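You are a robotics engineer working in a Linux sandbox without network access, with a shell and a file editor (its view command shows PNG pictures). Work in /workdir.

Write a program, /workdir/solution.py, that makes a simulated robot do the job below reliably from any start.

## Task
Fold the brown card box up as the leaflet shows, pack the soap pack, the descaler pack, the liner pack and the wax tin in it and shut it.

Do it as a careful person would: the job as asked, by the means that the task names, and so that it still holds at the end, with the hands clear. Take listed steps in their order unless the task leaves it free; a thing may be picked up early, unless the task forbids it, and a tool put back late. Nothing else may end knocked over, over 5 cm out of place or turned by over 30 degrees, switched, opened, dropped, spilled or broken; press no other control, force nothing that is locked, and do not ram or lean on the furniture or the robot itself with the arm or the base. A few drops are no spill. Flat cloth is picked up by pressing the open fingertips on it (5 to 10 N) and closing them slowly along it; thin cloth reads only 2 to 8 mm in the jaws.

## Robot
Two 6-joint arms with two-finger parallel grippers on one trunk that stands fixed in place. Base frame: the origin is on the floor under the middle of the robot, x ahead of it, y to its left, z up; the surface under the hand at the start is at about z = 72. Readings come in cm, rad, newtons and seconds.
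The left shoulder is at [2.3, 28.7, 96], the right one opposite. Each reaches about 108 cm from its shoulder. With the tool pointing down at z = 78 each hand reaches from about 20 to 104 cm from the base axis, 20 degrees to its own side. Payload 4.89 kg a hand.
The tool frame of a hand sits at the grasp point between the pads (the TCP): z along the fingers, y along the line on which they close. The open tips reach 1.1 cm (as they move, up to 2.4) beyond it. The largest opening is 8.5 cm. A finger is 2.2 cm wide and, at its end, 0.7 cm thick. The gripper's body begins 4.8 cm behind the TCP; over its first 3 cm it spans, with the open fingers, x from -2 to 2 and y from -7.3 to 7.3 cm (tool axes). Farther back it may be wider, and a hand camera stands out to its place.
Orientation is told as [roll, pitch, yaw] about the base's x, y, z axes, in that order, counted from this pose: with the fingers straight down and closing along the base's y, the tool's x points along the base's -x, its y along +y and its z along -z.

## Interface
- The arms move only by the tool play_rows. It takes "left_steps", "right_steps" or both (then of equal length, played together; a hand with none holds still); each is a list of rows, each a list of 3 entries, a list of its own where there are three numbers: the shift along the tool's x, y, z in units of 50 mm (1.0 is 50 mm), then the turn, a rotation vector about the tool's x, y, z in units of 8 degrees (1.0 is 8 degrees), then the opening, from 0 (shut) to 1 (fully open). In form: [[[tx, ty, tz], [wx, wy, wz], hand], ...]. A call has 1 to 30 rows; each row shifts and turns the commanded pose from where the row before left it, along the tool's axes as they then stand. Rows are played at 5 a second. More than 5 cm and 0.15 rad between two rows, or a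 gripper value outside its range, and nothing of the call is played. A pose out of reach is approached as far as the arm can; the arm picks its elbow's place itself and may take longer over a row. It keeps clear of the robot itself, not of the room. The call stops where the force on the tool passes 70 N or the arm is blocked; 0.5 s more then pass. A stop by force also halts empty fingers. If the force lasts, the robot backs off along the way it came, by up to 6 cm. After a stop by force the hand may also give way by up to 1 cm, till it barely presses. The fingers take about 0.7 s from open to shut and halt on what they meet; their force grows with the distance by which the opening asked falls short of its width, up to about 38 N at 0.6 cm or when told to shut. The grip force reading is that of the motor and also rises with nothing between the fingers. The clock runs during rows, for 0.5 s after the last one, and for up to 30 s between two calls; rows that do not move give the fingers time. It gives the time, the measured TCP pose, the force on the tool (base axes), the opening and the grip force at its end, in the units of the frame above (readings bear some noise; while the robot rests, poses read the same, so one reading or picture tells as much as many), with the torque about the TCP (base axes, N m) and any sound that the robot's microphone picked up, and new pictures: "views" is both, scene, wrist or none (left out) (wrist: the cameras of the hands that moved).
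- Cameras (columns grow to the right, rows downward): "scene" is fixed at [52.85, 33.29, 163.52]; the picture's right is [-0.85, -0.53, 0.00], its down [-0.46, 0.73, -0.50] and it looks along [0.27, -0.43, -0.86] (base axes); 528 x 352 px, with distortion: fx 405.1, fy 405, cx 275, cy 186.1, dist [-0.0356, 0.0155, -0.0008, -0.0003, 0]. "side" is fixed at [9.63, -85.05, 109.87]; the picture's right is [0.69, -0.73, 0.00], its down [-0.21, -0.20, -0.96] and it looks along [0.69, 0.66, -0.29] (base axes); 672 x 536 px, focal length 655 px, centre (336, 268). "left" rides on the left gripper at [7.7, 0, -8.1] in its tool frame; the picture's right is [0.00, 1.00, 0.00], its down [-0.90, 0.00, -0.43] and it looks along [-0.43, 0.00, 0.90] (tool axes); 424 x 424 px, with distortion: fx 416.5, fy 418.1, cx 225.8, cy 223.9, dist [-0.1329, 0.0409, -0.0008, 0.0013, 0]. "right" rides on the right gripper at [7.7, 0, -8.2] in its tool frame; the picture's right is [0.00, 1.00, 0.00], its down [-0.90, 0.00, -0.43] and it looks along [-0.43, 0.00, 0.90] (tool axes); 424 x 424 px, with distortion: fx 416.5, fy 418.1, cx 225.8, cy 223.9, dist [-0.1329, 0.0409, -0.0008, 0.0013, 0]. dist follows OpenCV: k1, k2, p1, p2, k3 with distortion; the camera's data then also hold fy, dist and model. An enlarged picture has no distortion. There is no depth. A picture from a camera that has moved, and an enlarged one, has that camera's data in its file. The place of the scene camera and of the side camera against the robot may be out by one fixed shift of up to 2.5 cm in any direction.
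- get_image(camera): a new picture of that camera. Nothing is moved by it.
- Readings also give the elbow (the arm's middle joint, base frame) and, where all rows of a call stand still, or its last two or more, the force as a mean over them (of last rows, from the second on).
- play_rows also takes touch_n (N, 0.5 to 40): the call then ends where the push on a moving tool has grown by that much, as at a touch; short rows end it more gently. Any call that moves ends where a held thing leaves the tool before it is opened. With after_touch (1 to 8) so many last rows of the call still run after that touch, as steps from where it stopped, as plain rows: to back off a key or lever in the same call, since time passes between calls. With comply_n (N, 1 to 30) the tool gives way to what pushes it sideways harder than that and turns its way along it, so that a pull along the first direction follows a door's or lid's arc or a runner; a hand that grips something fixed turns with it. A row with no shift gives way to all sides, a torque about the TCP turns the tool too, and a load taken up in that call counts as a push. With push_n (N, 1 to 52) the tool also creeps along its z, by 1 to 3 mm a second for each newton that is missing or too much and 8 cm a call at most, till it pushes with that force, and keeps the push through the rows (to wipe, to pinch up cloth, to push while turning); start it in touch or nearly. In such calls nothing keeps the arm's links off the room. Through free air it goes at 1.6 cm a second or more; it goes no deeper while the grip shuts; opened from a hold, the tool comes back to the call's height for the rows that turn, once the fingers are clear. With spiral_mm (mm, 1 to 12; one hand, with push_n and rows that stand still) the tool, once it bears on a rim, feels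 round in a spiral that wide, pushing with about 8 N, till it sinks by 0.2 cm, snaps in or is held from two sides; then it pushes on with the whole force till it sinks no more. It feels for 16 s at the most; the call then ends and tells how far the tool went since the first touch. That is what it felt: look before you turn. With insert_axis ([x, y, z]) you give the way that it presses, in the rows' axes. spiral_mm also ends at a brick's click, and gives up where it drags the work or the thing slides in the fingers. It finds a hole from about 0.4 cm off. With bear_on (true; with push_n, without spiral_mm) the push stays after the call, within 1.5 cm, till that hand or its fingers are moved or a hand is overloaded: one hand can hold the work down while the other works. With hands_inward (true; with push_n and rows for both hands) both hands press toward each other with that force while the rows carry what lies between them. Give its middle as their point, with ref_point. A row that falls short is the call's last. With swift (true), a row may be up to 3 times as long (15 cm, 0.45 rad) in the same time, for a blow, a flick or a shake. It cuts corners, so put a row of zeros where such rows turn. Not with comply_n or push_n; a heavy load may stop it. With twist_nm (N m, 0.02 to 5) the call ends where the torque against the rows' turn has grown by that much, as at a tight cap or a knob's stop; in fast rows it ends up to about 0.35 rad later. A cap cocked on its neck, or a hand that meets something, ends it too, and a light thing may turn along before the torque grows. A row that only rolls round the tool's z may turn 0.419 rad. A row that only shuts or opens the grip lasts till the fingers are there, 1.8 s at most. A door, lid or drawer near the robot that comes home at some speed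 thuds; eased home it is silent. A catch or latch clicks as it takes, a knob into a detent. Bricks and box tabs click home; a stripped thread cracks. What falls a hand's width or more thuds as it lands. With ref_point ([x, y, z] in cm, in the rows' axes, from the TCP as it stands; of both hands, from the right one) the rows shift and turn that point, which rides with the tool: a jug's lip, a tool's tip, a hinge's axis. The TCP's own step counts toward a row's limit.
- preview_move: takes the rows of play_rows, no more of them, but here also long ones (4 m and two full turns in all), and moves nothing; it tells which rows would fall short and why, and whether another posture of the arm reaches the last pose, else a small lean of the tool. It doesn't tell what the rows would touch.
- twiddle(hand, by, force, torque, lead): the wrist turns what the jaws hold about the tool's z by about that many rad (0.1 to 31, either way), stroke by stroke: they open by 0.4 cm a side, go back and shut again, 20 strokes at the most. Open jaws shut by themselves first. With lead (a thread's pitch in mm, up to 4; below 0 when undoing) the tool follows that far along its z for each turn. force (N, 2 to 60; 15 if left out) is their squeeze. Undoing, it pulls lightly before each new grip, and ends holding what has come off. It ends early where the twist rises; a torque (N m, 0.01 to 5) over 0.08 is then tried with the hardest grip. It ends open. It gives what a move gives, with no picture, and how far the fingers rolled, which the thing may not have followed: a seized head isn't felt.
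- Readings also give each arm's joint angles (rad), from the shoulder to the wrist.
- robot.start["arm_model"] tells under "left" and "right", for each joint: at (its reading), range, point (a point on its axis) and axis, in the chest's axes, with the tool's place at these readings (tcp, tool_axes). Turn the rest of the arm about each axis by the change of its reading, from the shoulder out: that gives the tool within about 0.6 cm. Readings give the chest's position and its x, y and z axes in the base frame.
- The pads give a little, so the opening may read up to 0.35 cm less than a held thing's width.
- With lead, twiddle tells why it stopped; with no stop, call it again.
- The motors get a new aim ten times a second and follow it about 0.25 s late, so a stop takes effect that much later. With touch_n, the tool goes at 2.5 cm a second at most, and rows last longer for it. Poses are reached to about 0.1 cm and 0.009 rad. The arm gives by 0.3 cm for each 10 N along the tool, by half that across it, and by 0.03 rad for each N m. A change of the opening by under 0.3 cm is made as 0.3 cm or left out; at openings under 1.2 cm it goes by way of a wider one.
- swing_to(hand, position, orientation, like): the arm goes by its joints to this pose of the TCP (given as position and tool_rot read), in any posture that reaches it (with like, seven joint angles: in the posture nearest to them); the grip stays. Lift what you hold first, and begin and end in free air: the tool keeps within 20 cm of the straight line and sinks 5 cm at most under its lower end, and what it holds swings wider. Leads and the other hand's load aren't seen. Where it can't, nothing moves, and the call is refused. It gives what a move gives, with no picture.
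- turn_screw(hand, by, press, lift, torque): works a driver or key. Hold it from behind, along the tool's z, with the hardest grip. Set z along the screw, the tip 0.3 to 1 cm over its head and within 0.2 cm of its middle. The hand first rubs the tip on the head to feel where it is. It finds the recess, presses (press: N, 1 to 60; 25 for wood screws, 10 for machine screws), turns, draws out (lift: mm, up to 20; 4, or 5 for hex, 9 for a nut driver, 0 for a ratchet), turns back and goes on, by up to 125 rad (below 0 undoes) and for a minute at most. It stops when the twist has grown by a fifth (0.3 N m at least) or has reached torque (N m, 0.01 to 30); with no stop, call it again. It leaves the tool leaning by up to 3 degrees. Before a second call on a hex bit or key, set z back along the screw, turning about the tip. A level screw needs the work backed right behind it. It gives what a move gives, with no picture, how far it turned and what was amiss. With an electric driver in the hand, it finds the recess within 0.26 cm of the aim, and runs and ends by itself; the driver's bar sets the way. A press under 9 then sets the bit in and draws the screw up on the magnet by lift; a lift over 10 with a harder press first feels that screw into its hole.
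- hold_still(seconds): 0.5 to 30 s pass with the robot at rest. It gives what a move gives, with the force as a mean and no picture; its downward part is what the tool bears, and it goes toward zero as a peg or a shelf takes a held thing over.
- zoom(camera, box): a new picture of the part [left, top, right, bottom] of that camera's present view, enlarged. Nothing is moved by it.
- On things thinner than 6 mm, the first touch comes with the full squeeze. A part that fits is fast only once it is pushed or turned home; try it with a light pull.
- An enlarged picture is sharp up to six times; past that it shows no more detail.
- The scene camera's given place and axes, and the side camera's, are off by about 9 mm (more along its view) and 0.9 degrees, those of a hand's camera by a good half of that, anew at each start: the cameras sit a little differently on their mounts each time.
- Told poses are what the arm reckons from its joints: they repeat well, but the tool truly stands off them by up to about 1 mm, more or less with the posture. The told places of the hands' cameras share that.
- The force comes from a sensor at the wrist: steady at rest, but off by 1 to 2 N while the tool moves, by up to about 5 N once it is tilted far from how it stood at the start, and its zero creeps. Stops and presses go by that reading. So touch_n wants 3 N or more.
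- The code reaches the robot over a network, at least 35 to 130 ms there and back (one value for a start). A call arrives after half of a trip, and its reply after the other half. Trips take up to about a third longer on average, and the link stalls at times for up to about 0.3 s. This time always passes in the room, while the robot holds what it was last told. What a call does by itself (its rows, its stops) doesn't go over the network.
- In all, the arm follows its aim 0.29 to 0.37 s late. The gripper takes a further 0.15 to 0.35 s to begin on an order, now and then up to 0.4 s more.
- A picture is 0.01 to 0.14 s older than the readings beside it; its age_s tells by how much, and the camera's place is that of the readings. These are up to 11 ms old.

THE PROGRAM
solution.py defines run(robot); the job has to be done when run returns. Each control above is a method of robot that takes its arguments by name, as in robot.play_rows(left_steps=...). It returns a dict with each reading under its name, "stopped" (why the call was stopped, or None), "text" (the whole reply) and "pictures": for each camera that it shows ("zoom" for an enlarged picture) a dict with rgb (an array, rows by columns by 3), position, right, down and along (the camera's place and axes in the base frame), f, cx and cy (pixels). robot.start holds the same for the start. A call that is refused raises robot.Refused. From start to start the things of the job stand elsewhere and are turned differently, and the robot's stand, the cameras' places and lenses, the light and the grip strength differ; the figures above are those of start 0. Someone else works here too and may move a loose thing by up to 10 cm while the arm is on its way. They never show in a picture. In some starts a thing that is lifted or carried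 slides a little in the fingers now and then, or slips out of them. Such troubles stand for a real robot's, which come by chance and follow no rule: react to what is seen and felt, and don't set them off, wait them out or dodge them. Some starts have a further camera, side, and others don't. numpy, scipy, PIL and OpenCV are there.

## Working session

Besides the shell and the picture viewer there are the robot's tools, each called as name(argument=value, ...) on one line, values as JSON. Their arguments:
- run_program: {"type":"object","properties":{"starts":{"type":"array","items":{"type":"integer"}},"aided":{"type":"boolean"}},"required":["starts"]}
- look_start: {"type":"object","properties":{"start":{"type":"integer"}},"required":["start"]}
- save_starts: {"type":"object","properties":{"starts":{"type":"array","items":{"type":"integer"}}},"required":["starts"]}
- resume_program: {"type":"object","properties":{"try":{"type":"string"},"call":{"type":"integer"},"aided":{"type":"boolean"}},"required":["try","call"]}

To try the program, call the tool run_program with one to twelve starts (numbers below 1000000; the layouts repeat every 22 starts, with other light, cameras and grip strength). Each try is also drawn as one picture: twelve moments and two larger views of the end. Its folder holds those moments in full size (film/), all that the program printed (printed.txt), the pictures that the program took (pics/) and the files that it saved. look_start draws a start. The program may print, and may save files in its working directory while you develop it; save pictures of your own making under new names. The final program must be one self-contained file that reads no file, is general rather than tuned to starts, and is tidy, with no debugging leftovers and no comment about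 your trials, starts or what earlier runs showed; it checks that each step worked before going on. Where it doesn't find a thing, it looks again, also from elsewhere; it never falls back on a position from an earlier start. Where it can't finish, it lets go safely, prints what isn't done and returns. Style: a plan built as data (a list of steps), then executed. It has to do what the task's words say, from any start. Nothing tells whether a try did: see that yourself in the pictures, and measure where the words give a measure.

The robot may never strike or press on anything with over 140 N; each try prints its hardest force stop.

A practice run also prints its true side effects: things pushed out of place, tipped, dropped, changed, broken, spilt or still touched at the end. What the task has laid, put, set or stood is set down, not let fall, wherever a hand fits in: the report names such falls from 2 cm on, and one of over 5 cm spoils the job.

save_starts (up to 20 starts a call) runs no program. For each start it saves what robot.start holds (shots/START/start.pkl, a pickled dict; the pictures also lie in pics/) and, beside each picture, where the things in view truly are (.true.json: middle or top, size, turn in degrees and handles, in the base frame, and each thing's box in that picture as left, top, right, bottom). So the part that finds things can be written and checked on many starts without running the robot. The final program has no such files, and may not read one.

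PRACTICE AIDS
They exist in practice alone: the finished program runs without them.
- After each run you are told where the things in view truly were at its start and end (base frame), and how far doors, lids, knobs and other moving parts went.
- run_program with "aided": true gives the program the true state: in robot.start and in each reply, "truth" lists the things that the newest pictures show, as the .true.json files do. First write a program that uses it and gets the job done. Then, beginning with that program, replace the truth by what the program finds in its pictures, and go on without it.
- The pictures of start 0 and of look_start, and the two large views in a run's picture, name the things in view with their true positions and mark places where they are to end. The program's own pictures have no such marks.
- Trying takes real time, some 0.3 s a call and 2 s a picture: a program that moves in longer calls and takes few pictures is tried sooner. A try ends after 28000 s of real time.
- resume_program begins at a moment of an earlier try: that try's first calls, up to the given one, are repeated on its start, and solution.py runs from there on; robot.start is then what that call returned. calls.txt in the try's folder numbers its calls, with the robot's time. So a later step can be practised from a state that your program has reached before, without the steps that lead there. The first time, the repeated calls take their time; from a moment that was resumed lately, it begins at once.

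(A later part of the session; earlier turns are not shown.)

run_program(starts=[100,101,102,103,104,105,106,107,108,109,110,111])

```text
start 100: the program ran to its end; ended at 787 s after 298 calls; force stops 0; side effects: none; picture: runs/051_start100/film.png
truly, at the start (base frame, cm): brown card box middle [81.8, -18.3, 72.1], turned 143.0 degrees; soap pack middle [67.6, 9.3, 73.0], turned -8.0 degrees; brown card box inside top [81.7, -18.5, 72.3], turned 143.0 degrees; descaler pack middle [81.1, 24.7, 72.9], turned 95.0 degrees; liner pack middle [69.8, 17.8, 73.0], turned -69.0 degrees; wax tin middle [58.6, 14.5, 72.9], turned 26.0 degrees; lift rod middle [73.5, 49.7, 82.8], turned -90.0 degrees; brown card box right back ear middle [66.4, -20.4, 72.1], turned to 0.0 degrees (shut 90.0, open 0.0); rod stand middle [73.3, 49.5, 75.0], turned -90.0 degrees; brown card box right side middle [72.9, -11.7, 72.1], turned to 0.0 degrees (shut 90.0, open 0.0); brown card box right lid wing middle [60.8, -29.6, 72.1], turned to 0.0 degrees (shut 90.0, open 0.0); brown card box back wall middle [75.3, -27.1, 72.1], turned to -0.0 degrees (shut 90.0, open 0.0); brown card box lid middle [69.1, -35.3, 72.1], turned to 0.0 degrees (shut 90.0, open 0.0); yellow tray middle [54.6, 52.0, 73.4], turned -90.0 degrees; brown card box right front ear middle [79.4, -2.9, 72.1], turned to -0.0 degrees (shut 90.0, open 0.0); leaflet middle [96.9, 27.2, 85.3], turned -85.0 degrees
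truly, at the end (base frame, cm): brown card box middle [59.9, -16.6, 72.1], turned -179.0 degrees; soap pack middle [57.0, -13.8, 73.3], turned -89.0 degrees; brown card box inside top [59.9, -16.8, 72.3], turned -179.0 degrees; descaler pack middle [63.5, -19.9, 73.2], turned -179.0 degrees; liner pack middle [63.3, -13.8, 73.3], turned -89.0 degrees; wax tin middle [57.1, -20.5, 73.2], turned -63.0 degrees; lift rod middle [73.5, 49.7, 82.8], turned -90.0 degrees; yellow tray middle [54.6, 52.0, 73.4], turned -90.0 degrees
truly, parts that move: brown card box right back ear turns from 90 (shut) to 0 (open) degrees: 0 at the start, -74.8 to 172 on the way, 89.8 at the end; brown card box right side turns from 90 (shut) to 0 (open) degrees: 0 at the start, 0 to 160.1 on the way, 89.6 at the end; brown card box right lid wing turns from 90 (shut) to 0 (open) degrees: 0 at the start, 0 to 172 on the way, 99.5 at the end; brown card box back wall turns from 90 (shut) to 0 (open) degrees: -0 at the start, -1.1 to 90.6 on the way, 87.7 at the end; brown card box lid turns from 90 (shut) to 0 (open) degrees: 0 at the start, -0.9 to 94.7 on the way, 94.7 at the end; brown card box right front ear turns from 90 (shut) to 0 (open) degrees: -0 at the start, -74.9 to 140.5 on the way, 89.6 at the end; brown card box front wall turns from 90 (shut) to 0 (open) degrees: -0 at the start, -0.1 to 91.1 on the way, 89.5 at the end; brown card box wall top turns from 90 (shut) to 0 (open) degrees: -0 at the start, -0 to 81.4 on the way, 79.7 at the end
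The box is folded, packed and shut.

start 101: the program ran to its end; ended at 913 s after 354 calls; force stops 0; side effects: none; picture: runs/051_start101/film.png
truly, at the start (base frame, cm): brown card box middle [78.9, -19.9, 72.1], turned -142.0 degrees; soap pack middle [92.4, 16.0, 73.0], turned 167.0 degrees; brown card box inside top [79.0, -20.1, 72.3], turned -142.0 degrees; descaler pack middle [87.7, 5.1, 72.9], turned 143.0 degrees; liner pack middle [73.8, 8.3, 73.0], turned 138.0 degrees; wax tin middle [101.8, 5.8, 72.9], turned 20.0 degrees; brown card box right side middle [70.1, -26.7, 72.1], turned to 0.0 degrees (shut 90.0, open 0.0); brown card box right front ear middle [63.4, -18.0, 72.1], turned to -0.0 degrees (shut 90.0, open 0.0); brown card box right back ear middle [76.7, -35.3, 72.1], turned to 0.0 degrees (shut 90.0, open 0.0); brown card box inner wall middle [68.9, -6.9, 72.1], turned to 0.0 degrees (shut 90.0, open 0.0); brown card box wall top middle [70.6, -9.1, 72.1], turned to -0.0 degrees (shut 90.0, open 0.0); brown card box front wall middle [72.3, -11.3, 72.1], turned to -0.0 degrees (shut 90.0, open 0.0); yellow tray middle [64.6, 42.0, 73.4], turned -90.0 degrees; lift rod middle [83.4, 39.7, 82.8], turned -90.0 degrees; brown card box back wall middle [85.5, -28.6, 72.1], turned to -0.0 degrees (shut 90.0, open 0.0); brown card box left front ear middle [81.0, -4.5, 72.1], turned to -0.0 degrees (shut 90.0, open 0.0)
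truly, at the end (base frame, cm): brown card box middle [67.1, -16.1, 72.1], turned -179.0 degrees; soap pack middle [63.7, -13.2, 73.3], turned 91.0 degrees; brown card box inside top [67.1, -16.3, 72.3], turned -179.0 degrees; descaler pack middle [70.3, -19.4, 73.2], turned -179.0 degrees; liner pack middle [70.1, -13.3, 73.3], turned 91.0 degrees; wax tin middle [64.0, -20.3, 73.2], turned 113.0 degrees
truly, parts that move: brown card box right side turns from 90 (shut) to 0 (open) degrees: 0 at the start, 0 to 159.1 on the way, 89.6 at the end; brown card box right front ear turns from 90 (shut) to 0 (open) degrees: -0 at the start, -72.2 to 143.1 on the way, 89.6 at the end; brown card box right back ear turns from 90 (shut) to 0 (open) degrees: 0 at the start, -72.1 to 172 on the way, 92.4 at the end; brown card box inner wall turns from 90 (shut) to 0 (open) degrees: 0 at the start, 0 to 148.3 on the way, 100.2 at the end; brown card box wall top turns from 90 (shut) to 0 (open) degrees: -0 at the start, -0 to 80.7 on the way, 78.9 at the end; brown card box front wall turns from 90 (shut) to 0 (open) degrees: -0 at the start, -0.1 to 91.4 on the way, 89.5 at the end; brown card box back wall turns from 90 (shut) to 0 (open) degrees: -0 at the start, -0.2 to 90.6 on the way, 87.8 at the end; brown card box left front ear turns from 90 (shut) to 0 (open) degrees: -0 at the start, -68.6 to 141 on the way, 89.6 at the end
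pack the liner pack: stopped in row 8 (right hand): the held thing left the tool; the commanded pose is now the measured one
The box is folded, packed and shut.

start 102: the program ran to its end; ended at 867 s after 334 calls; force stops 0; side effects: none; picture: runs/051_start102/film.png
truly, at the start (base frame, cm): brown card box middle [61.3, -37.3, 72.1], turned 72.0 degrees; soap pack middle [67.3, 5.7, 73.0], turned -158.0 degrees; brown card box inside top [61.1, -37.2, 72.3], turned 72.0 degrees; descaler pack middle [75.0, -12.2, 72.9], turned -63.0 degrees; liner pack middle [66.5, -15.5, 73.0], turned -63.0 degrees; wax tin middle [66.7, -5.5, 72.9], turned -19.0 degrees; brown card box left side middle [57.8, -47.8, 72.1], turned to 0.0 degrees (shut 90.0, open 0.0); lift rod middle [58.4, 29.7, 82.8], turned -90.0 degrees; brown card box left back ear middle [47.5, -44.4, 72.1], turned to 0.0 degrees (shut 90.0, open 0.0); brown card box left front ear middle [68.2, -51.3, 72.1], turned to -0.0 degrees (shut 90.0, open 0.0); brown card box back wall middle [51.0, -33.8, 72.1], turned to -0.0 degrees (shut 90.0, open 0.0); brown card box left lid wing middle [37.7, -40.0, 72.1], turned to 0.0 degrees (shut 90.0, open 0.0); brown card box front wall middle [71.6, -40.7, 72.1], turned to -0.0 degrees (shut 90.0, open 0.0); rod stand middle [58.3, 29.5, 75.0], turned -90.0 degrees; swivel fork middle [63.8, -72.5, 74.2], turned -90.0 degrees; brown card box wall top middle [74.2, -41.6, 72.1], turned to -0.0 degrees (shut 90.0, open 0.0)
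truly, at the end (base frame, cm): brown card box middle [59.7, -22.9, 72.1], turned -178.0 degrees; soap pack middle [56.2, -20.3, 73.3], turned -88.0 degrees; brown card box inside top [59.7, -23.1, 72.3], turned -178.0 degrees; descaler pack middle [63.1, -26.3, 73.2], turned 2.0 degrees; liner pack middle [62.6, -20.0, 73.3], turned -87.0 degrees; wax tin middle [56.8, -27.2, 73.2], turned -147.0 degrees; lift rod middle [58.4, 29.7, 82.8], turned -90.0 degrees; yellow tray middle [39.6, 32.0, 73.4], turned -90.0 degrees; pedal lever middle [41.4, 49.0, 72.8], turned -90.0 degrees; pedal pad middle [54.8, 39.5, 72.5], turned -90.0 degrees; rod stand middle [58.3, 29.5, 75.0], turned -90.0 degrees; hinge pin middle [60.3, 50.8, 72.8], turned -90.0 degrees; hinge bracket middle [62.6, 39.7, 74.0], turned -90.0 degrees; brown card box right back ear middle [54.1, -31.2, 74.6], turned to 90.8 degrees (shut 90.0, open 0.0); dustbin foot middle [47.4, 63.0, 73.9], turned -90.0 degrees
truly, parts that move: brown card box left side turns from 90 (shut) to 0 (open) degrees: 0 at the start, 0 to 156.6 on the way, 89.5 at the end; brown card box left back ear turns from 90 (shut) to 0 (open) degrees: 0 at the start, -60.9 to 172 on the way, 91.4 at the end; brown card box left front ear turns from 90 (shut) to 0 (open) degrees: -0 at the start, -60.9 to 142.1 on the way, 89.6 at the end; brown card box back wall turns from 90 (shut) to 0 (open) degrees: -0 at the start, -0.2 to 90.6 on the way, 87.7 at the end; brown card box left lid wing turns from 90 (shut) to 0 (open) degrees: 0 at the start, 0 to 172 on the way, 100.3 at the end; brown card box front wall turns from 90 (shut) to 0 (open) degrees: -0 at the start, -0.1 to 92 on the way, 89.5 at the end; brown card box wall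 top turns from 90 (shut) to 0 (open) degrees: -0 at the start, -0.2 to 81.8 on the way, 80 at the end; brown card box right back ear turns from 90 (shut) to 0 (open) degrees: 0 at the start, -68.9 to 172 on the way, 90.8 at the end
The box is folded, packed and shut.

start 103: the program ran to its end; ended at 847 s after 316 calls; force stops 0; side effects: none; picture: runs/051_start103/film.png
truly, at the start (base frame, cm): brown card box middle [82.3, -26.1, 72.1], turned -140.0 degrees; soap pack middle [63.3, -5.1, 73.0], turned -116.0 degrees; brown card box inside top [82.4, -26.3, 72.3], turned -140.0 degrees; descaler pack middle [80.4, 20.2, 72.9], turned -82.0 degrees; liner pack middle [77.1, 4.7, 73.0], turned 14.0 degrees; wax tin middle [65.5, 10.6, 72.9], turned -94.0 degrees; lift rod middle [63.4, 39.7, 82.8], turned -90.0 degrees; rod stand middle [63.3, 39.5, 75.0], turned -90.0 degrees; brown card box right side middle [73.8, -33.4, 72.1], turned to 0.0 degrees (shut 90.0, open 0.0); brown card box right back ear middle [80.9, -41.6, 72.1], turned to 0.0 degrees (shut 90.0, open 0.0); brown card box right front ear middle [66.7, -25.0, 72.1], turned to -0.0 degrees (shut 90.0, open 0.0); swivel fork middle [68.8, -62.5, 74.2], turned -90.0 degrees; brown card box right lid wing middle [88.6, -49.1, 72.1], turned to 0.0 degrees (shut 90.0, open 0.0); brown card box back wall middle [89.4, -34.4, 72.1], turned to -0.0 degrees (shut 90.0, open 0.0); yellow tray middle [44.6, 42.0, 73.4], turned -90.0 degrees; brown card box front wall middle [75.2, -17.9, 72.1], turned to -0.0 degrees (shut 90.0, open 0.0)
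truly, at the end (base frame, cm): brown card box middle [58.7, -20.1, 72.1], turned -179.0 degrees; soap pack middle [55.3, -17.3, 73.3], turned 91.0 degrees; brown card box inside top [58.7, -20.2, 72.3], turned -179.0 degrees; descaler pack middle [62.1, -23.4, 73.2], turned 1.0 degrees; liner pack middle [62.0, -17.2, 73.3], turned -89.0 degrees; wax tin middle [55.8, -24.1, 73.2], turned -168.0 degrees; lift rod middle [63.4, 39.7, 82.8], turned -90.0 degrees; yellow tray middle [44.6, 42.0, 73.4], turned -90.0 degrees; rod stand middle [63.3, 39.5, 75.0], turned -90.0 degrees; pedal lever middle [46.4, 59.0, 72.8], turned -90.0 degrees; pedal pad middle [59.8, 49.5, 72.5], turned -90.0 degrees
truly, parts that move: brown card box right side turns from 90 (shut) to 0 (open) degrees: 0 at the start, 0 to 158.7 on the way, 89.5 at the end; brown card box right back ear turns from 90 (shut) to 0 (open) degrees: 0 at the start, -69.7 to 172 on the way, 89.8 at the end; brown card box right front ear turns from 90 (shut) to 0 (open) degrees: -0 at the start, -69.7 to 141.4 on the way, 89.6 at the end; brown card box right lid wing turns from 90 (shut) to 0 (open) degrees: 0 at the start, 0 to 172 on the way, 99.5 at the end; brown card box back wall turns from 90 (shut) to 0 (open) degrees: -0 at the start, -0.2 to 90.6 on the way, 87.6 at the end; brown card box front wall turns from 90 (shut) to 0 (open) degrees: -0 at the start, -0.1 to 91.4 on the way, 89.5 at the end; brown card box left side turns from 90 (shut) to 0 (open) degrees: 0 at the start, 0 to 158.7 on the way, 89.5 at the end; brown card box left front ear turns from 90 (shut) to 0 (open) degrees: -0 at the start, -70.5 to 142.4 on the way, 89.6 at the end
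The box is folded, packed and shut.

start 104: the program ran to its end; ended at 822 s after 319 calls; force stops 0; side effects: none; picture: runs/051_start104/film.png
truly, at the start (base frame, cm): brown card box middle [73.5, -22.4, 72.1], turned 139.0 degrees; soap pack middle [71.7, 1.4, 73.0], turned -123.0 degrees; brown card box inside top [73.4, -22.6, 72.3], turned 139.0 degrees; descaler pack middle [74.2, 14.7, 72.9], turned -113.0 degrees; liner pack middle [87.2, 7.9, 73.0], turned -8.0 degrees; wax tin middle [97.0, -8.8, 72.9], turned 117.0 degrees; brown card box lid middle [59.7, -38.5, 72.1], turned to 0.0 degrees (shut 90.0, open 0.0); brown card box back wall middle [66.4, -30.7, 72.1], turned to -0.0 degrees (shut 90.0, open 0.0); brown card box left lid wing middle [67.2, -45.4, 72.1], turned to 0.0 degrees (shut 90.0, open 0.0); brown card box right lid wing middle [51.8, -32.2, 72.1], turned to 0.0 degrees (shut 90.0, open 0.0); brown card box left back ear middle [74.9, -37.9, 72.1], turned to 0.0 degrees (shut 90.0, open 0.0); brown card box lid flap middle [53.3, -46.1, 72.1], turned to 0.0 degrees (shut 90.0, open 0.0); brown card box right back ear middle [58.0, -23.4, 72.1], turned to 0.0 degrees (shut 90.0, open 0.0); brown card box left side middle [81.9, -29.7, 72.1], turned to 0.0 degrees (shut 90.0, open 0.0); brown card box right side middle [65.1, -15.2, 72.1], turned to 0.0 degrees (shut 90.0, open 0.0); brown card box front wall middle [80.6, -14.2, 72.1], turned to -0.0 degrees (shut 90.0, open 0.0)
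truly, at the end (base frame, cm): brown card box middle [62.4, -20.4, 72.1], turned -180.0 degrees; soap pack middle [59.3, -17.7, 73.3], turned 90.0 degrees; brown card box inside top [62.4, -20.6, 72.3], turned -180.0 degrees; descaler pack middle [65.8, -24.0, 73.2], turned -179.0 degrees; liner pack middle [65.8, -17.6, 73.3], turned -90.0 degrees; wax tin middle [59.6, -24.5, 73.2], turned 43.0 degrees; yellow tray middle [59.6, 42.0, 73.4], turned -90.0 degrees; lift rod middle [78.4, 39.7, 82.8], turned -90.0 degrees
truly, parts that move: brown card box lid turns from 90 (shut) to 0 (open) degrees: 0 at the start, -1 to 94.6 on the way, 94.6 at the end; brown card box back wall turns from 90 (shut) to 0 (open) degrees: -0 at the start, -1.5 to 90.6 on the way, 87.6 at the end; brown card box left lid wing turns from 90 (shut) to 0 (open) degrees: 0 at the start, 0 to 172 on the way, 100.1 at the end; brown card box right lid wing turns from 90 (shut) to 0 (open) degrees: 0 at the start, 0 to 172 on the way, 99.7 at the end; brown card box left back ear turns from 90 (shut) to 0 (open) degrees: 0 at the start, -69.7 to 172 on the way, 89.5 at the end; brown card box lid flap turns from 90 (shut) to 0 (open) degrees: 0 at the start, 0 to 104 on the way, 84.9 at the end; brown card box right back ear turns from 90 (shut) to 0 (open) degrees: 0 at the start, -67.4 to 172 on the way, 89.5 at the end; brown card box left side turns from 90 (shut) to 0 (open) degrees: 0 at the start, 0 to 158.5 on the way, 89.6 at the end
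The box is folded, packed and shut.

start 105: the program ran to its end; ended at 920 s after 357 calls; force stops 0; side effects: none; picture: runs/051_start105/film.png
truly, at the start (base frame, cm): brown card box middle [82.7, -30.2, 72.1], turned 86.0 degrees; soap pack middle [94.8, -3.5, 73.0], turned 86.0 degrees; brown card box inside top [82.5, -30.2, 72.3], turned 86.0 degrees; descaler pack middle [75.8, -10.2, 72.9], turned -101.0 degrees; liner pack middle [86.4, -3.4, 73.0], turned -74.0 degrees; wax tin middle [78.6, -1.1, 72.9], turned -89.0 degrees; brown card box left back ear middle [71.1, -40.5, 72.1], turned to 0.0 degrees (shut 90.0, open 0.0); brown card box left lid wing middle [60.5, -38.8, 72.1], turned to 0.0 degrees (shut 90.0, open 0.0); brown card box back wall middle [71.8, -29.5, 72.1], turned to -0.0 degrees (shut 90.0, open 0.0); brown card box left side middle [81.9, -41.3, 72.1], turned to 0.0 degrees (shut 90.0, open 0.0); brown card box lid middle [61.5, -28.8, 72.1], turned to 0.0 degrees (shut 90.0, open 0.0); brown card box lid flap middle [51.6, -28.1, 72.1], turned to 0.0 degrees (shut 90.0, open 0.0); brown card box right back ear middle [72.6, -18.4, 72.1], turned to 0.0 degrees (shut 90.0, open 0.0); brown card box right lid wing middle [61.9, -18.7, 72.1], turned to 0.0 degrees (shut 90.0, open 0.0); brown card box left front ear middle [92.9, -42.0, 72.1], turned to -0.0 degrees (shut 90.0, open 0.0); brown card box right side middle [83.4, -19.1, 72.1], turned to 0.0 degrees (shut 90.0, open 0.0)
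truly, at the end (base frame, cm): brown card box middle [67.1, -16.0, 72.1], turned -176.0 degrees; soap pack middle [63.6, -13.4, 73.3], turned 94.0 degrees; brown card box inside top [67.1, -16.1, 72.3], turned -176.0 degrees; descaler pack middle [70.8, -19.2, 73.2], turned -177.0 degrees; liner pack middle [70.1, -12.9, 73.3], turned 94.0 degrees; wax tin middle [64.3, -20.2, 73.2], turned -23.0 degrees
truly, parts that move: brown card box left back ear turns from 90 (shut) to 0 (open) degrees: 0 at the start, -40.5 to 172 on the way, 92.2 at the end; brown card box left lid wing turns from 90 (shut) to 0 (open) degrees: 0 at the start, 0 to 172 on the way, 100.4 at the end; brown card box back wall turns from 90 (shut) to 0 (open) degrees: -0 at the start, -0.1 to 90.6 on the way, 87.8 at the end; brown card box left side turns from 90 (shut) to 0 (open) degrees: 0 at the start, 0 to 150.6 on the way, 89.6 at the end; brown card box lid turns from 90 (shut) to 0 (open) degrees: 0 at the start, -1.1 to 94.5 on the way, 94.5 at the end; brown card box lid flap turns from 90 (shut) to 0 (open) degrees: 0 at the start, 0 to 103.2 on the way, 85.2 at the end; brown card box right back ear turns from 90 (shut) to 0 (open) degrees: 0 at the start, -71.3 to 172 on the way, 91.6 at the end; brown card box right lid wing turns from 90 (shut) to 0 (open) degrees: 0 at the start, 0 to 172 on the way, 99.6 at the end
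bring the box to where both hands reach it: stopped in row 7 (right hand): the held thing left the tool; the commanded pose is now the measured one
The box is folded, packed and shut.

start 106: the program ran to its end; ended at 940 s after 361 calls; force stops 0; side effects: none; picture: runs/051_start106/film.png
truly, at the start (base frame, cm): brown card box middle [81.4, -25.3, 72.1], turned 146.0 degrees; soap pack middle [63.1, -2.3, 73.0], turned 129.0 degrees; brown card box inside top [81.3, -25.5, 72.3], turned 146.0 degrees; descaler pack middle [92.8, 14.7, 72.9], turned 179.0 degrees; liner pack middle [94.2, -0.7, 73.0], turned 158.0 degrees; wax tin middle [80.3, 13.3, 72.9], turned 25.0 degrees; lift rod middle [78.4, 39.7, 82.8], turned -90.0 degrees; brown card box back wall middle [75.4, -34.4, 72.1], turned to -0.0 degrees (shut 90.0, open 0.0); brown card box lid middle [69.7, -43.0, 72.1], turned to 0.0 degrees (shut 90.0, open 0.0); brown card box right lid wing middle [61.1, -37.7, 72.1], turned to 0.0 degrees (shut 90.0, open 0.0); brown card box right back ear middle [66.2, -28.2, 72.1], turned to 0.0 degrees (shut 90.0, open 0.0); yellow tray middle [59.6, 42.0, 73.4], turned -90.0 degrees; brown card box left lid wing middle [77.9, -48.9, 72.1], turned to 0.0 degrees (shut 90.0, open 0.0); brown card box lid flap middle [64.2, -51.3, 72.1], turned to 0.0 degrees (shut 90.0, open 0.0); brown card box left back ear middle [84.7, -40.5, 72.1], turned to 0.0 degrees (shut 90.0, open 0.0); brown card box right side middle [72.1, -19.2, 72.1], turned to 0.0 degrees (shut 90.0, open 0.0)
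truly, at the end (base frame, cm): brown card box middle [62.2, -20.2, 72.1], turned -178.0 degrees; soap pack middle [58.9, -17.6, 73.3], turned 92.0 degrees; brown card box inside top [62.2, -20.4, 72.3], turned -178.0 degrees; descaler pack middle [65.5, -23.5, 73.2], turned -179.0 degrees; liner pack middle [65.3, -17.5, 73.3], turned 92.0 degrees; wax tin middle [59.1, -24.4, 73.2], turned -62.0 degrees; yellow tray middle [59.6, 42.0, 73.4], turned -90.0 degrees; lift rod middle [78.4, 39.7, 82.8], turned -90.0 degrees
truly, parts that move: brown card box back wall turns from 90 (shut) to 0 (open) degrees: -0 at the start, -0.1 to 90.6 on the way, 87.6 at the end; brown card box lid turns from 90 (shut) to 0 (open) degrees: 0 at the start, -1.1 to 94.2 on the way, 94.2 at the end; brown card box right lid wing turns from 90 (shut) to 0 (open) degrees: 0 at the start, 0 to 172 on the way, 99.5 at the end; brown card box right back ear turns from 90 (shut) to 0 (open) degrees: 0 at the start, -70.9 to 172 on the way, 89.7 at the end; brown card box left lid wing turns from 90 (shut) to 0 (open) degrees: 0 at the start, 0 to 172 on the way, 100.1 at the end; brown card box lid flap turns from 90 (shut) to 0 (open) degrees: 0 at the start, 0 to 104.6 on the way, 85.6 at the end; brown card box left back ear turns from 90 (shut) to 0 (open) degrees: 0 at the start, -62.8 to 172 on the way, 89.7 at the end; brown card box right side turns from 90 (shut) to 0 (open) degrees: 0 at the start, 0 to 158.7 on the way, 89.5 at the end
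pack the descaler pack: stopped in row 8 (right hand): the held thing left the tool; the commanded pose is now the measured one
The box is folded, packed and shut.

start 107: the program ran to its end; ended at 856 s after 323 calls; force stops 0; side effects: none; picture: runs/051_start107/film.png
truly, at the start (base frame, cm): brown card box middle [68.2, -33.9, 72.1], turned 89.0 degrees; soap pack middle [69.3, 7.5, 73.0], turned 69.0 degrees; brown card box inside top [68.1, -33.9, 72.3], turned 89.0 degrees; descaler pack middle [61.5, -8.7, 72.9], turned -130.0 degrees; liner pack middle [74.6, -11.0, 73.0], turned -22.0 degrees; wax tin middle [79.3, 3.6, 72.9], turned 56.0 degrees; lift rod middle [73.4, 24.7, 82.8], turned -90.0 degrees; brown card box back wall middle [57.4, -33.6, 72.1], turned to -0.0 degrees (shut 90.0, open 0.0); brown card box lid middle [47.0, -33.3, 72.1], turned to -0.0 degrees (shut 90.0, open 0.0); brown card box left back ear middle [57.1, -44.7, 72.1], turned to 0.0 degrees (shut 90.0, open 0.0); brown card box left lid wing middle [46.4, -43.4, 72.1], turned to 0.0 degrees (shut 90.0, open 0.0); rod stand middle [73.3, 24.5, 75.0], turned -90.0 degrees; brown card box right lid wing middle [47.0, -23.2, 72.1], turned to 0.0 degrees (shut 90.0, open 0.0); brown card box right back ear middle [57.7, -22.5, 72.1], turned to 0.0 degrees (shut 90.0, open 0.0); brown card box lid flap middle [37.1, -33.1, 72.1], turned to -0.0 degrees (shut 90.0, open 0.0); brown card box left side middle [68.0, -45.0, 72.1], turned to 0.0 degrees (shut 90.0, open 0.0)
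truly, at the end (base frame, cm): brown card box middle [59.9, -20.5, 72.1], turned -177.0 degrees; soap pack middle [56.5, -17.9, 73.3], turned 93.0 degrees; brown card box inside top [59.9, -20.6, 72.3], turned -177.0 degrees; descaler pack middle [63.2, -23.9, 73.2], turned -177.0 degrees; liner pack middle [63.0, -17.7, 73.3], turned 93.0 degrees; wax tin middle [57.0, -24.9, 73.2], turned 119.0 degrees; pedal lever middle [56.4, 44.0, 72.8], turned -90.0 degrees; yellow tray middle [54.6, 27.0, 73.4], turned -90.0 degrees; lift rod middle [73.4, 24.7, 82.8], turned -90.0 degrees
truly, parts that move: brown card box back wall turns from 90 (shut) to 0 (open) degrees: -0 at the start, -0.5 to 90.6 on the way, 87.8 at the end; brown card box lid turns from 90 (shut) to 0 (open) degrees: -0 at the start, -1 to 94 on the way, 94 at the end; brown card box left back ear turns from 90 (shut) to 0 (open) degrees: 0 at the start, -56.5 to 172 on the way, 91.9 at the end; brown card box left lid wing turns from 90 (shut) to 0 (open) degrees: 0 at the start, 0 to 172 on the way, 100.3 at the end; brown card box right lid wing turns from 90 (shut) to 0 (open) degrees: 0 at the start, 0 to 172 on the way, 99.5 at the end; brown card box right back ear turns from 90 (shut) to 0 (open) degrees: 0 at the start, -71.1 to 172 on the way, 91.4 at the end; brown card box lid flap turns from 90 (shut) to 0 (open) degrees: -0 at the start, -0 to 103.8 on the way, 85.8 at the end; brown card box left side turns from 90 (shut) to 0 (open) degrees: 0 at the start, 0 to 155.2 on the way, 89.5 at the end
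The box is folded, packed and shut.

start 108: the program ran to its end; ended at 851 s after 315 calls; force stops 0; side effects: none; picture: runs/051_start108/film.png
truly, at the start (base frame, cm): brown card box middle [77.1, -26.7, 72.1], turned -133.0 degrees; soap pack middle [84.8, 4.0, 73.0], turned 134.0 degrees; brown card box inside top [77.2, -26.9, 72.3], turned -133.0 degrees; descaler pack middle [100.7, 4.5, 72.9], turned 61.0 degrees; liner pack middle [71.0, -2.1, 73.0], turned -8.0 degrees; wax tin middle [84.5, 17.6, 72.9], turned -133.0 degrees; brown card box right front ear middle [61.5, -27.4, 72.1], turned to -0.0 degrees (shut 90.0, open 0.0); brown card box right side middle [69.5, -34.9, 72.1], turned to 0.0 degrees (shut 90.0, open 0.0); brown card box front wall middle [69.1, -19.3, 72.1], turned to -0.0 degrees (shut 90.0, open 0.0); brown card box wall top middle [67.1, -17.4, 72.1], turned to -0.0 degrees (shut 90.0, open 0.0); brown card box inner wall middle [65.1, -15.6, 72.1], turned to 0.0 degrees (shut 90.0, open 0.0); brown card box right back ear middle [77.4, -42.2, 72.1], turned to 0.0 degrees (shut 90.0, open 0.0); yellow tray middle [64.6, 37.0, 73.4], turned -90.0 degrees; brown card box back wall middle [85.1, -34.2, 72.1], turned to -0.0 degrees (shut 90.0, open 0.0); lift rod middle [83.4, 34.7, 82.8], turned -90.0 degrees; brown card box left front ear middle [76.6, -11.1, 72.1], turned to -0.0 degrees (shut 90.0, open 0.0)
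truly, at the end (base frame, cm): brown card box middle [67.4, -16.8, 72.1], turned 180.0 degrees; soap pack middle [64.2, -13.9, 73.3], turned 90.0 degrees; brown card box inside top [67.4, -17.0, 72.3], turned 180.0 degrees; descaler pack middle [70.6, -20.2, 73.2], turned 0.0 degrees; liner pack middle [70.6, -14.1, 73.3], turned 90.0 degrees; wax tin middle [64.1, -20.7, 73.2], turned 137.0 degrees
truly, parts that move: brown card box right front ear turns from 90 (shut) to 0 (open) degrees: -0 at the start, -70.5 to 143.9 on the way, 89.6 at the end; brown card box right side turns from 90 (shut) to 0 (open) degrees: 0 at the start, 0 to 159 on the way, 89.6 at the end; brown card box front wall turns from 90 (shut) to 0 (open) degrees: -0 at the start, -0.1 to 91.2 on the way, 89.5 at the end; brown card box wall top turns from 90 (shut) to 0 (open) degrees: -0 at the start, -0.1 to 80.9 on the way, 79.2 at the end; brown card box inner wall turns from 90 (shut) to 0 (open) degrees: 0 at the start, 0 to 148 on the way, 99.8 at the end; brown card box right back ear turns from 90 (shut) to 0 (open) degrees: 0 at the start, -70.4 to 172 on the way, 89.9 at the end; brown card box back wall turns from 90 (shut) to 0 (open) degrees: -0 at the start, -1.3 to 90.6 on the way, 87.7 at the end; brown card box left front ear turns from 90 (shut) to 0 (open) degrees: -0 at the start, -69.1 to 141.2 on the way, 89.6 at the end
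The box is folded, packed and shut.

start 109: the program ran to its end; ended at 849 s after 320 calls; force stops 0; side effects: none; picture: runs/051_start109/film.png
truly, at the start (base frame, cm): brown card box middle [61.6, -32.6, 72.1], turned 84.0 degrees; soap pack middle [75.6, -8.1, 73.0], turned -140.0 degrees; brown card box inside top [61.5, -32.6, 72.3], turned 84.0 degrees; descaler pack middle [68.2, 4.9, 72.9], turned -147.0 degrees; liner pack middle [87.9, -9.6, 73.0], turned 62.0 degrees; wax tin middle [86.1, -19.4, 72.9], turned 55.0 degrees; lift rod middle [73.4, 24.7, 82.8], turned -90.0 degrees; brown card box left back ear middle [49.7, -42.5, 72.1], turned to 0.0 degrees (shut 90.0, open 0.0); brown card box left side middle [60.5, -43.7, 72.1], turned to -0.0 degrees (shut 90.0, open 0.0); brown card box back wall middle [50.8, -31.5, 72.1], turned to -0.0 degrees (shut 90.0, open 0.0); yellow tray middle [54.6, 27.0, 73.4], turned -90.0 degrees; brown card box left lid wing middle [39.2, -40.4, 72.1], turned to 0.0 degrees (shut 90.0, open 0.0); rod stand middle [73.3, 24.5, 75.0], turned -90.0 degrees; brown card box lid middle [40.5, -30.4, 72.1], turned to -0.0 degrees (shut 90.0, open 0.0); brown card box left front ear middle [71.4, -44.8, 72.1], turned to -0.0 degrees (shut 90.0, open 0.0); brown card box front wall middle [72.5, -33.7, 72.1], turned to -0.0 degrees (shut 90.0, open 0.0)
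truly, at the end (base frame, cm): brown card box middle [59.6, -20.3, 72.1], turned -179.0 degrees; soap pack middle [56.2, -17.5, 73.3], turned 91.0 degrees; brown card box inside top [59.6, -20.5, 72.3], turned -179.0 degrees; descaler pack middle [62.9, -23.6, 73.2], turned -179.0 degrees; liner pack middle [62.8, -17.5, 73.3], turned 91.0 degrees; wax tin middle [56.5, -24.5, 73.2], turned 145.0 degrees; pedal lever middle [56.4, 44.0, 72.8], turned -90.0 degrees; yellow tray middle [54.6, 27.0, 73.4], turned -90.0 degrees; lift rod middle [73.4, 24.7, 82.8], turned -90.0 degrees
truly, parts that move: brown card box left back ear turns from 90 (shut) to 0 (open) degrees: 0 at the start, -71.2 to 172 on the way, 92.5 at the end; brown card box left side turns from 90 (shut) to 0 (open) degrees: -0 at the start, -0 to 158.9 on the way, 89.6 at the end; brown card box back wall turns from 90 (shut) to 0 (open) degrees: -0 at the start, -0.2 to 90.6 on the way, 87.8 at the end; brown card box left lid wing turns from 90 (shut) to 0 (open) degrees: 0 at the start, 0 to 172 on the way, 100.6 at the end; brown card box lid turns from 90 (shut) to 0 (open) degrees: -0 at the start, -1 to 93.9 on the way, 93.9 at the end; brown card box left front ear turns from 90 (shut) to 0 (open) degrees: -0 at the start, -71.3 to 142.5 on the way, 89.6 at the end; brown card box front wall turns from 90 (shut) to 0 (open) degrees: -0 at the start, -0.1 to 91.1 on the way, 89.5 at the end; brown card box right back ear turns from 90 (shut) to 0 (open) degrees: 0 at the start, -74.9 to 172 on the way, 92.4 at the end
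The box is folded, packed and shut.

start 110: the program ran to its end; ended at 852 s after 317 calls; force stops 0; side effects: none; picture: runs/051_start110/film.png
truly, at the start (base frame, cm): brown card box middle [74.9, -30.8, 72.1], turned -167.0 degrees; soap pack middle [94.6, -8.9, 73.0], turned -178.0 degrees; brown card box inside top [75.0, -31.0, 72.3], turned -167.0 degrees; descaler pack middle [78.9, 8.4, 72.9], turned -95.0 degrees; liner pack middle [63.4, 17.0, 73.0], turned 164.0 degrees; wax tin middle [91.1, 12.2, 72.9], turned -28.0 degrees; lift rod middle [73.4, 34.7, 82.8], turned -90.0 degrees; brown card box right side middle [64.1, -33.3, 72.1], turned to 0.0 degrees (shut 90.0, open 0.0); brown card box right front ear middle [61.6, -22.6, 72.1], turned to -0.0 degrees (shut 90.0, open 0.0); brown card box right back ear middle [66.5, -43.8, 72.1], turned to 0.0 degrees (shut 90.0, open 0.0); yellow tray middle [54.6, 37.0, 73.4], turned -90.0 degrees; rod stand middle [73.3, 34.5, 75.0], turned -90.0 degrees; brown card box front wall middle [72.5, -20.2, 72.1], turned to -0.0 degrees (shut 90.0, open 0.0); brown card box right lid wing middle [69.9, -54.1, 72.1], turned to 0.0 degrees (shut 90.0, open 0.0); brown card box back wall middle [77.4, -41.4, 72.1], turned to -0.0 degrees (shut 90.0, open 0.0); brown card box wall top middle [71.8, -17.5, 72.1], turned to -0.0 degrees (shut 90.0, open 0.0)
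truly, at the end (base frame, cm): brown card box middle [60.2, -22.0, 72.1], turned -179.0 degrees; soap pack middle [57.0, -19.2, 73.3], turned 91.0 degrees; brown card box inside top [60.2, -22.2, 72.3], turned -179.0 degrees; descaler pack middle [63.6, -25.1, 73.2], turned -179.0 degrees; liner pack middle [63.2, -19.1, 73.3], turned -89.0 degrees; wax tin middle [57.3, -26.2, 73.2], turned -107.0 degrees; lift rod middle [73.4, 34.7, 82.8], turned -90.0 degrees; yellow tray middle [54.6, 37.0, 73.4], turned -90.0 degrees; pedal lever middle [56.4, 54.0, 72.8], turned -90.0 degrees; brown card box right back ear middle [54.5, -30.2, 74.6], turned to 89.8 degrees (shut 90.0, open 0.0)
truly, parts that move: brown card box right side turns from 90 (shut) to 0 (open) degrees: 0 at the start, 0 to 159.7 on the way, 89.5 at the end; brown card box right front ear turns from 90 (shut) to 0 (open) degrees: -0 at the start, -73 to 142.4 on the way, 89.6 at the end; brown card box right back ear turns from 90 (shut) to 0 (open) degrees: 0 at the start, -73 to 172 on the way, 89.8 at the end; brown card box front wall turns from 90 (shut) to 0 (open) degrees: -0 at the start, -0.1 to 91.8 on the way, 89.5 at the end; brown card box right lid wing turns from 90 (shut) to 0 (open) degrees: 0 at the start, 0 to 172 on the way, 99.8 at the end; brown card box back wall turns from 90 (shut) to 0 (open) degrees: -0 at the start, -0.1 to 90.6 on the way, 87.6 at the end; brown card box wall top turns from 90 (shut) to 0 (open) degrees: -0 at the start, -0 to 81 on the way, 79.4 at the end; brown card box left side turns from 90 (shut) to 0 (open) degrees: 0 at the start, 0 to 158.9 on the way, 89.5 at the end
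The box is folded, packed and shut.

start 111: the program ran to its end; ended at 881 s after 333 calls; force stops 0; side effects: none; picture: runs/051_start111/film.png
truly, at the start (base frame, cm): brown card box middle [87.0, -21.6, 72.1], turned 165.0 degrees; soap pack middle [87.3, 23.4, 73.0], turned -46.0 degrees; brown card box inside top [87.0, -21.8, 72.3], turned 165.0 degrees; descaler pack middle [72.5, 2.0, 72.9], turned -104.0 degrees; liner pack middle [91.1, 10.1, 73.0], turned 64.0 degrees; wax tin middle [63.6, 8.2, 72.9], turned -126.0 degrees; brown card box right lid wing middle [71.6, -39.7, 72.1], turned to 0.0 degrees (shut 90.0, open 0.0); brown card box right back ear middle [73.5, -29.1, 72.1], turned to 0.0 degrees (shut 90.0, open 0.0); brown card box right side middle [76.3, -18.7, 72.1], turned to 0.0 degrees (shut 90.0, open 0.0); brown card box lid middle [81.4, -42.1, 72.1], turned to 0.0 degrees (shut 90.0, open 0.0); brown card box back wall middle [84.2, -32.1, 72.1], turned to -0.0 degrees (shut 90.0, open 0.0); brown card box lid flap middle [78.8, -51.6, 72.1], turned to 0.0 degrees (shut 90.0, open 0.0); brown card box right front ear middle [79.2, -8.1, 72.1], turned to -0.0 degrees (shut 90.0, open 0.0); cloth clip middle [81.3, -60.0, 73.0], turned -90.0 degrees; brown card box left lid wing middle [91.1, -45.0, 72.1], turned to 0.0 degrees (shut 90.0, open 0.0)
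truly, at the end (base frame, cm): brown card box middle [67.5, -16.8, 72.1], turned -176.0 degrees; soap pack middle [64.2, -14.1, 73.3], turned -86.0 degrees; brown card box inside top [67.5, -17.0, 72.3], turned -176.0 degrees; descaler pack middle [71.2, -20.1, 73.2], turned 4.0 degrees; liner pack middle [70.3, -13.7, 73.3], turned -86.0 degrees; wax tin middle [64.8, -20.9, 73.2], turned 153.0 degrees
truly, parts that move: brown card box right lid wing turns from 90 (shut) to 0 (open) degrees: 0 at the start, 0 to 172 on the way, 100 at the end; brown card box right back ear turns from 90 (shut) to 0 (open) degrees: 0 at the start, -70.8 to 172 on the way, 89.7 at the end; brown card box right side turns from 90 (shut) to 0 (open) degrees: 0 at the start, 0 to 158.7 on the way, 89.6 at the end; brown card box lid turns from 90 (shut) to 0 (open) degrees: 0 at the start, -1 to 94.7 on the way, 94.7 at the end; brown card box back wall turns from 90 (shut) to 0 (open) degrees: -0 at the start, -0.3 to 90.6 on the way, 87.7 at the end; brown card box lid flap turns from 90 (shut) to 0 (open) degrees: 0 at the start, 0 to 98.8 on the way, 85 at the end; brown card box right front ear turns from 90 (shut) to 0 (open) degrees: -0 at the start, -70.9 to 141.6 on the way, 89.6 at the end; brown card box left lid wing turns from 90 (shut) to 0 (open) degrees: 0 at the start, 0 to 172 on the way, 100.1 at the end
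The box is folded, packed and shut.
```

View /workdir/runs/051_start101/film.png

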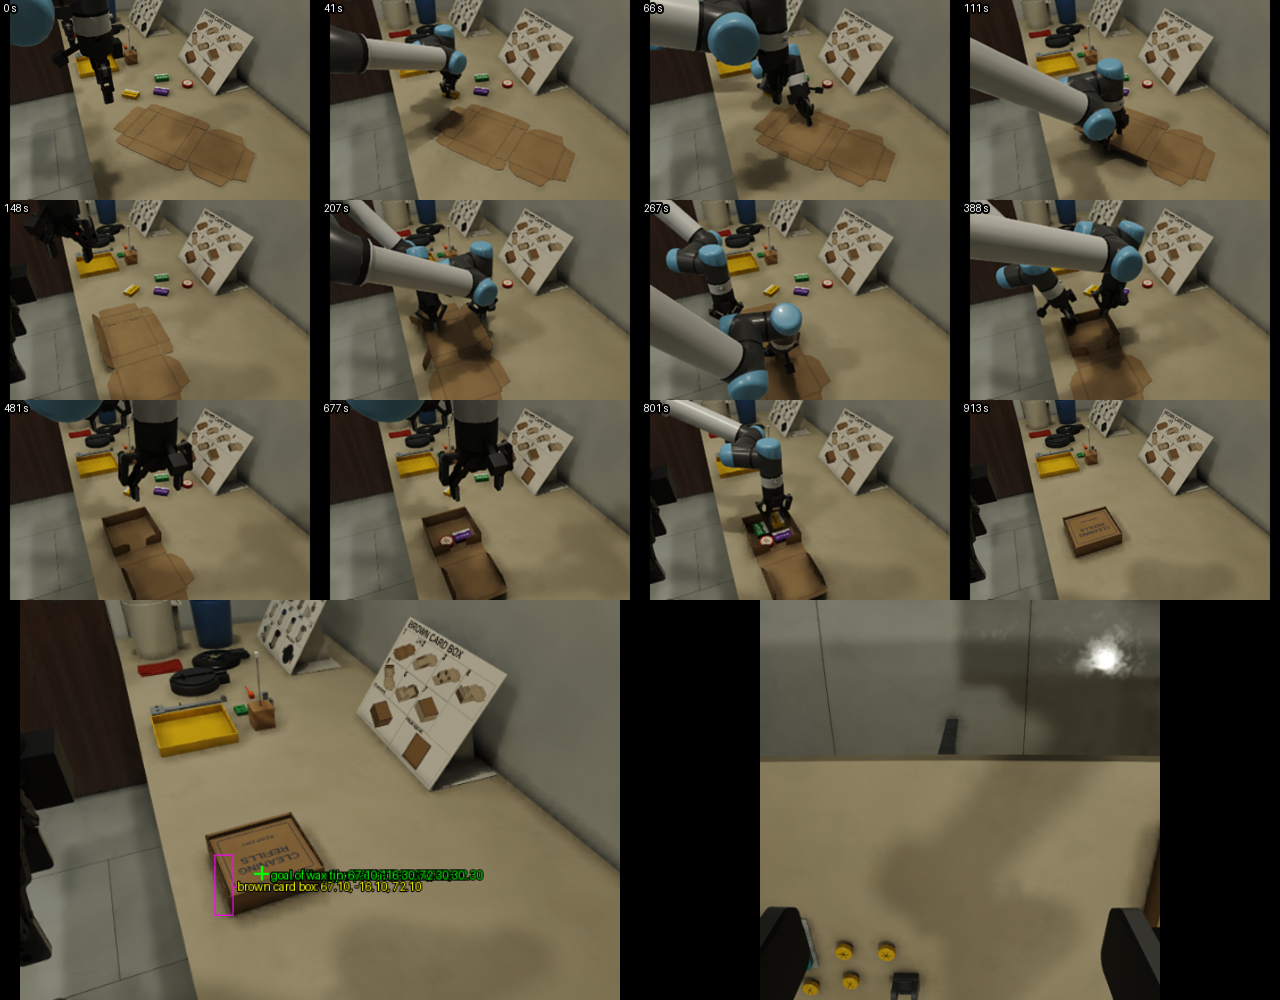

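```bash
cd /workdir; cp solution.py solution_051.py; ls runs/051_start101; grep -n "held thing" runs/051_start10[156]/calls.txt | cut -c1-300; sed -n 1,5p runs/051_start101/calls.txt | cut -c1-300
```

```text
calls.txt
film
film.png
pics
printed.txt
solution.py
1 2.9 s play_rows
2 3.0 s get_image
3 3.1 s get_image
4 5.4 s play_rows
5 5.5 s get_image
```

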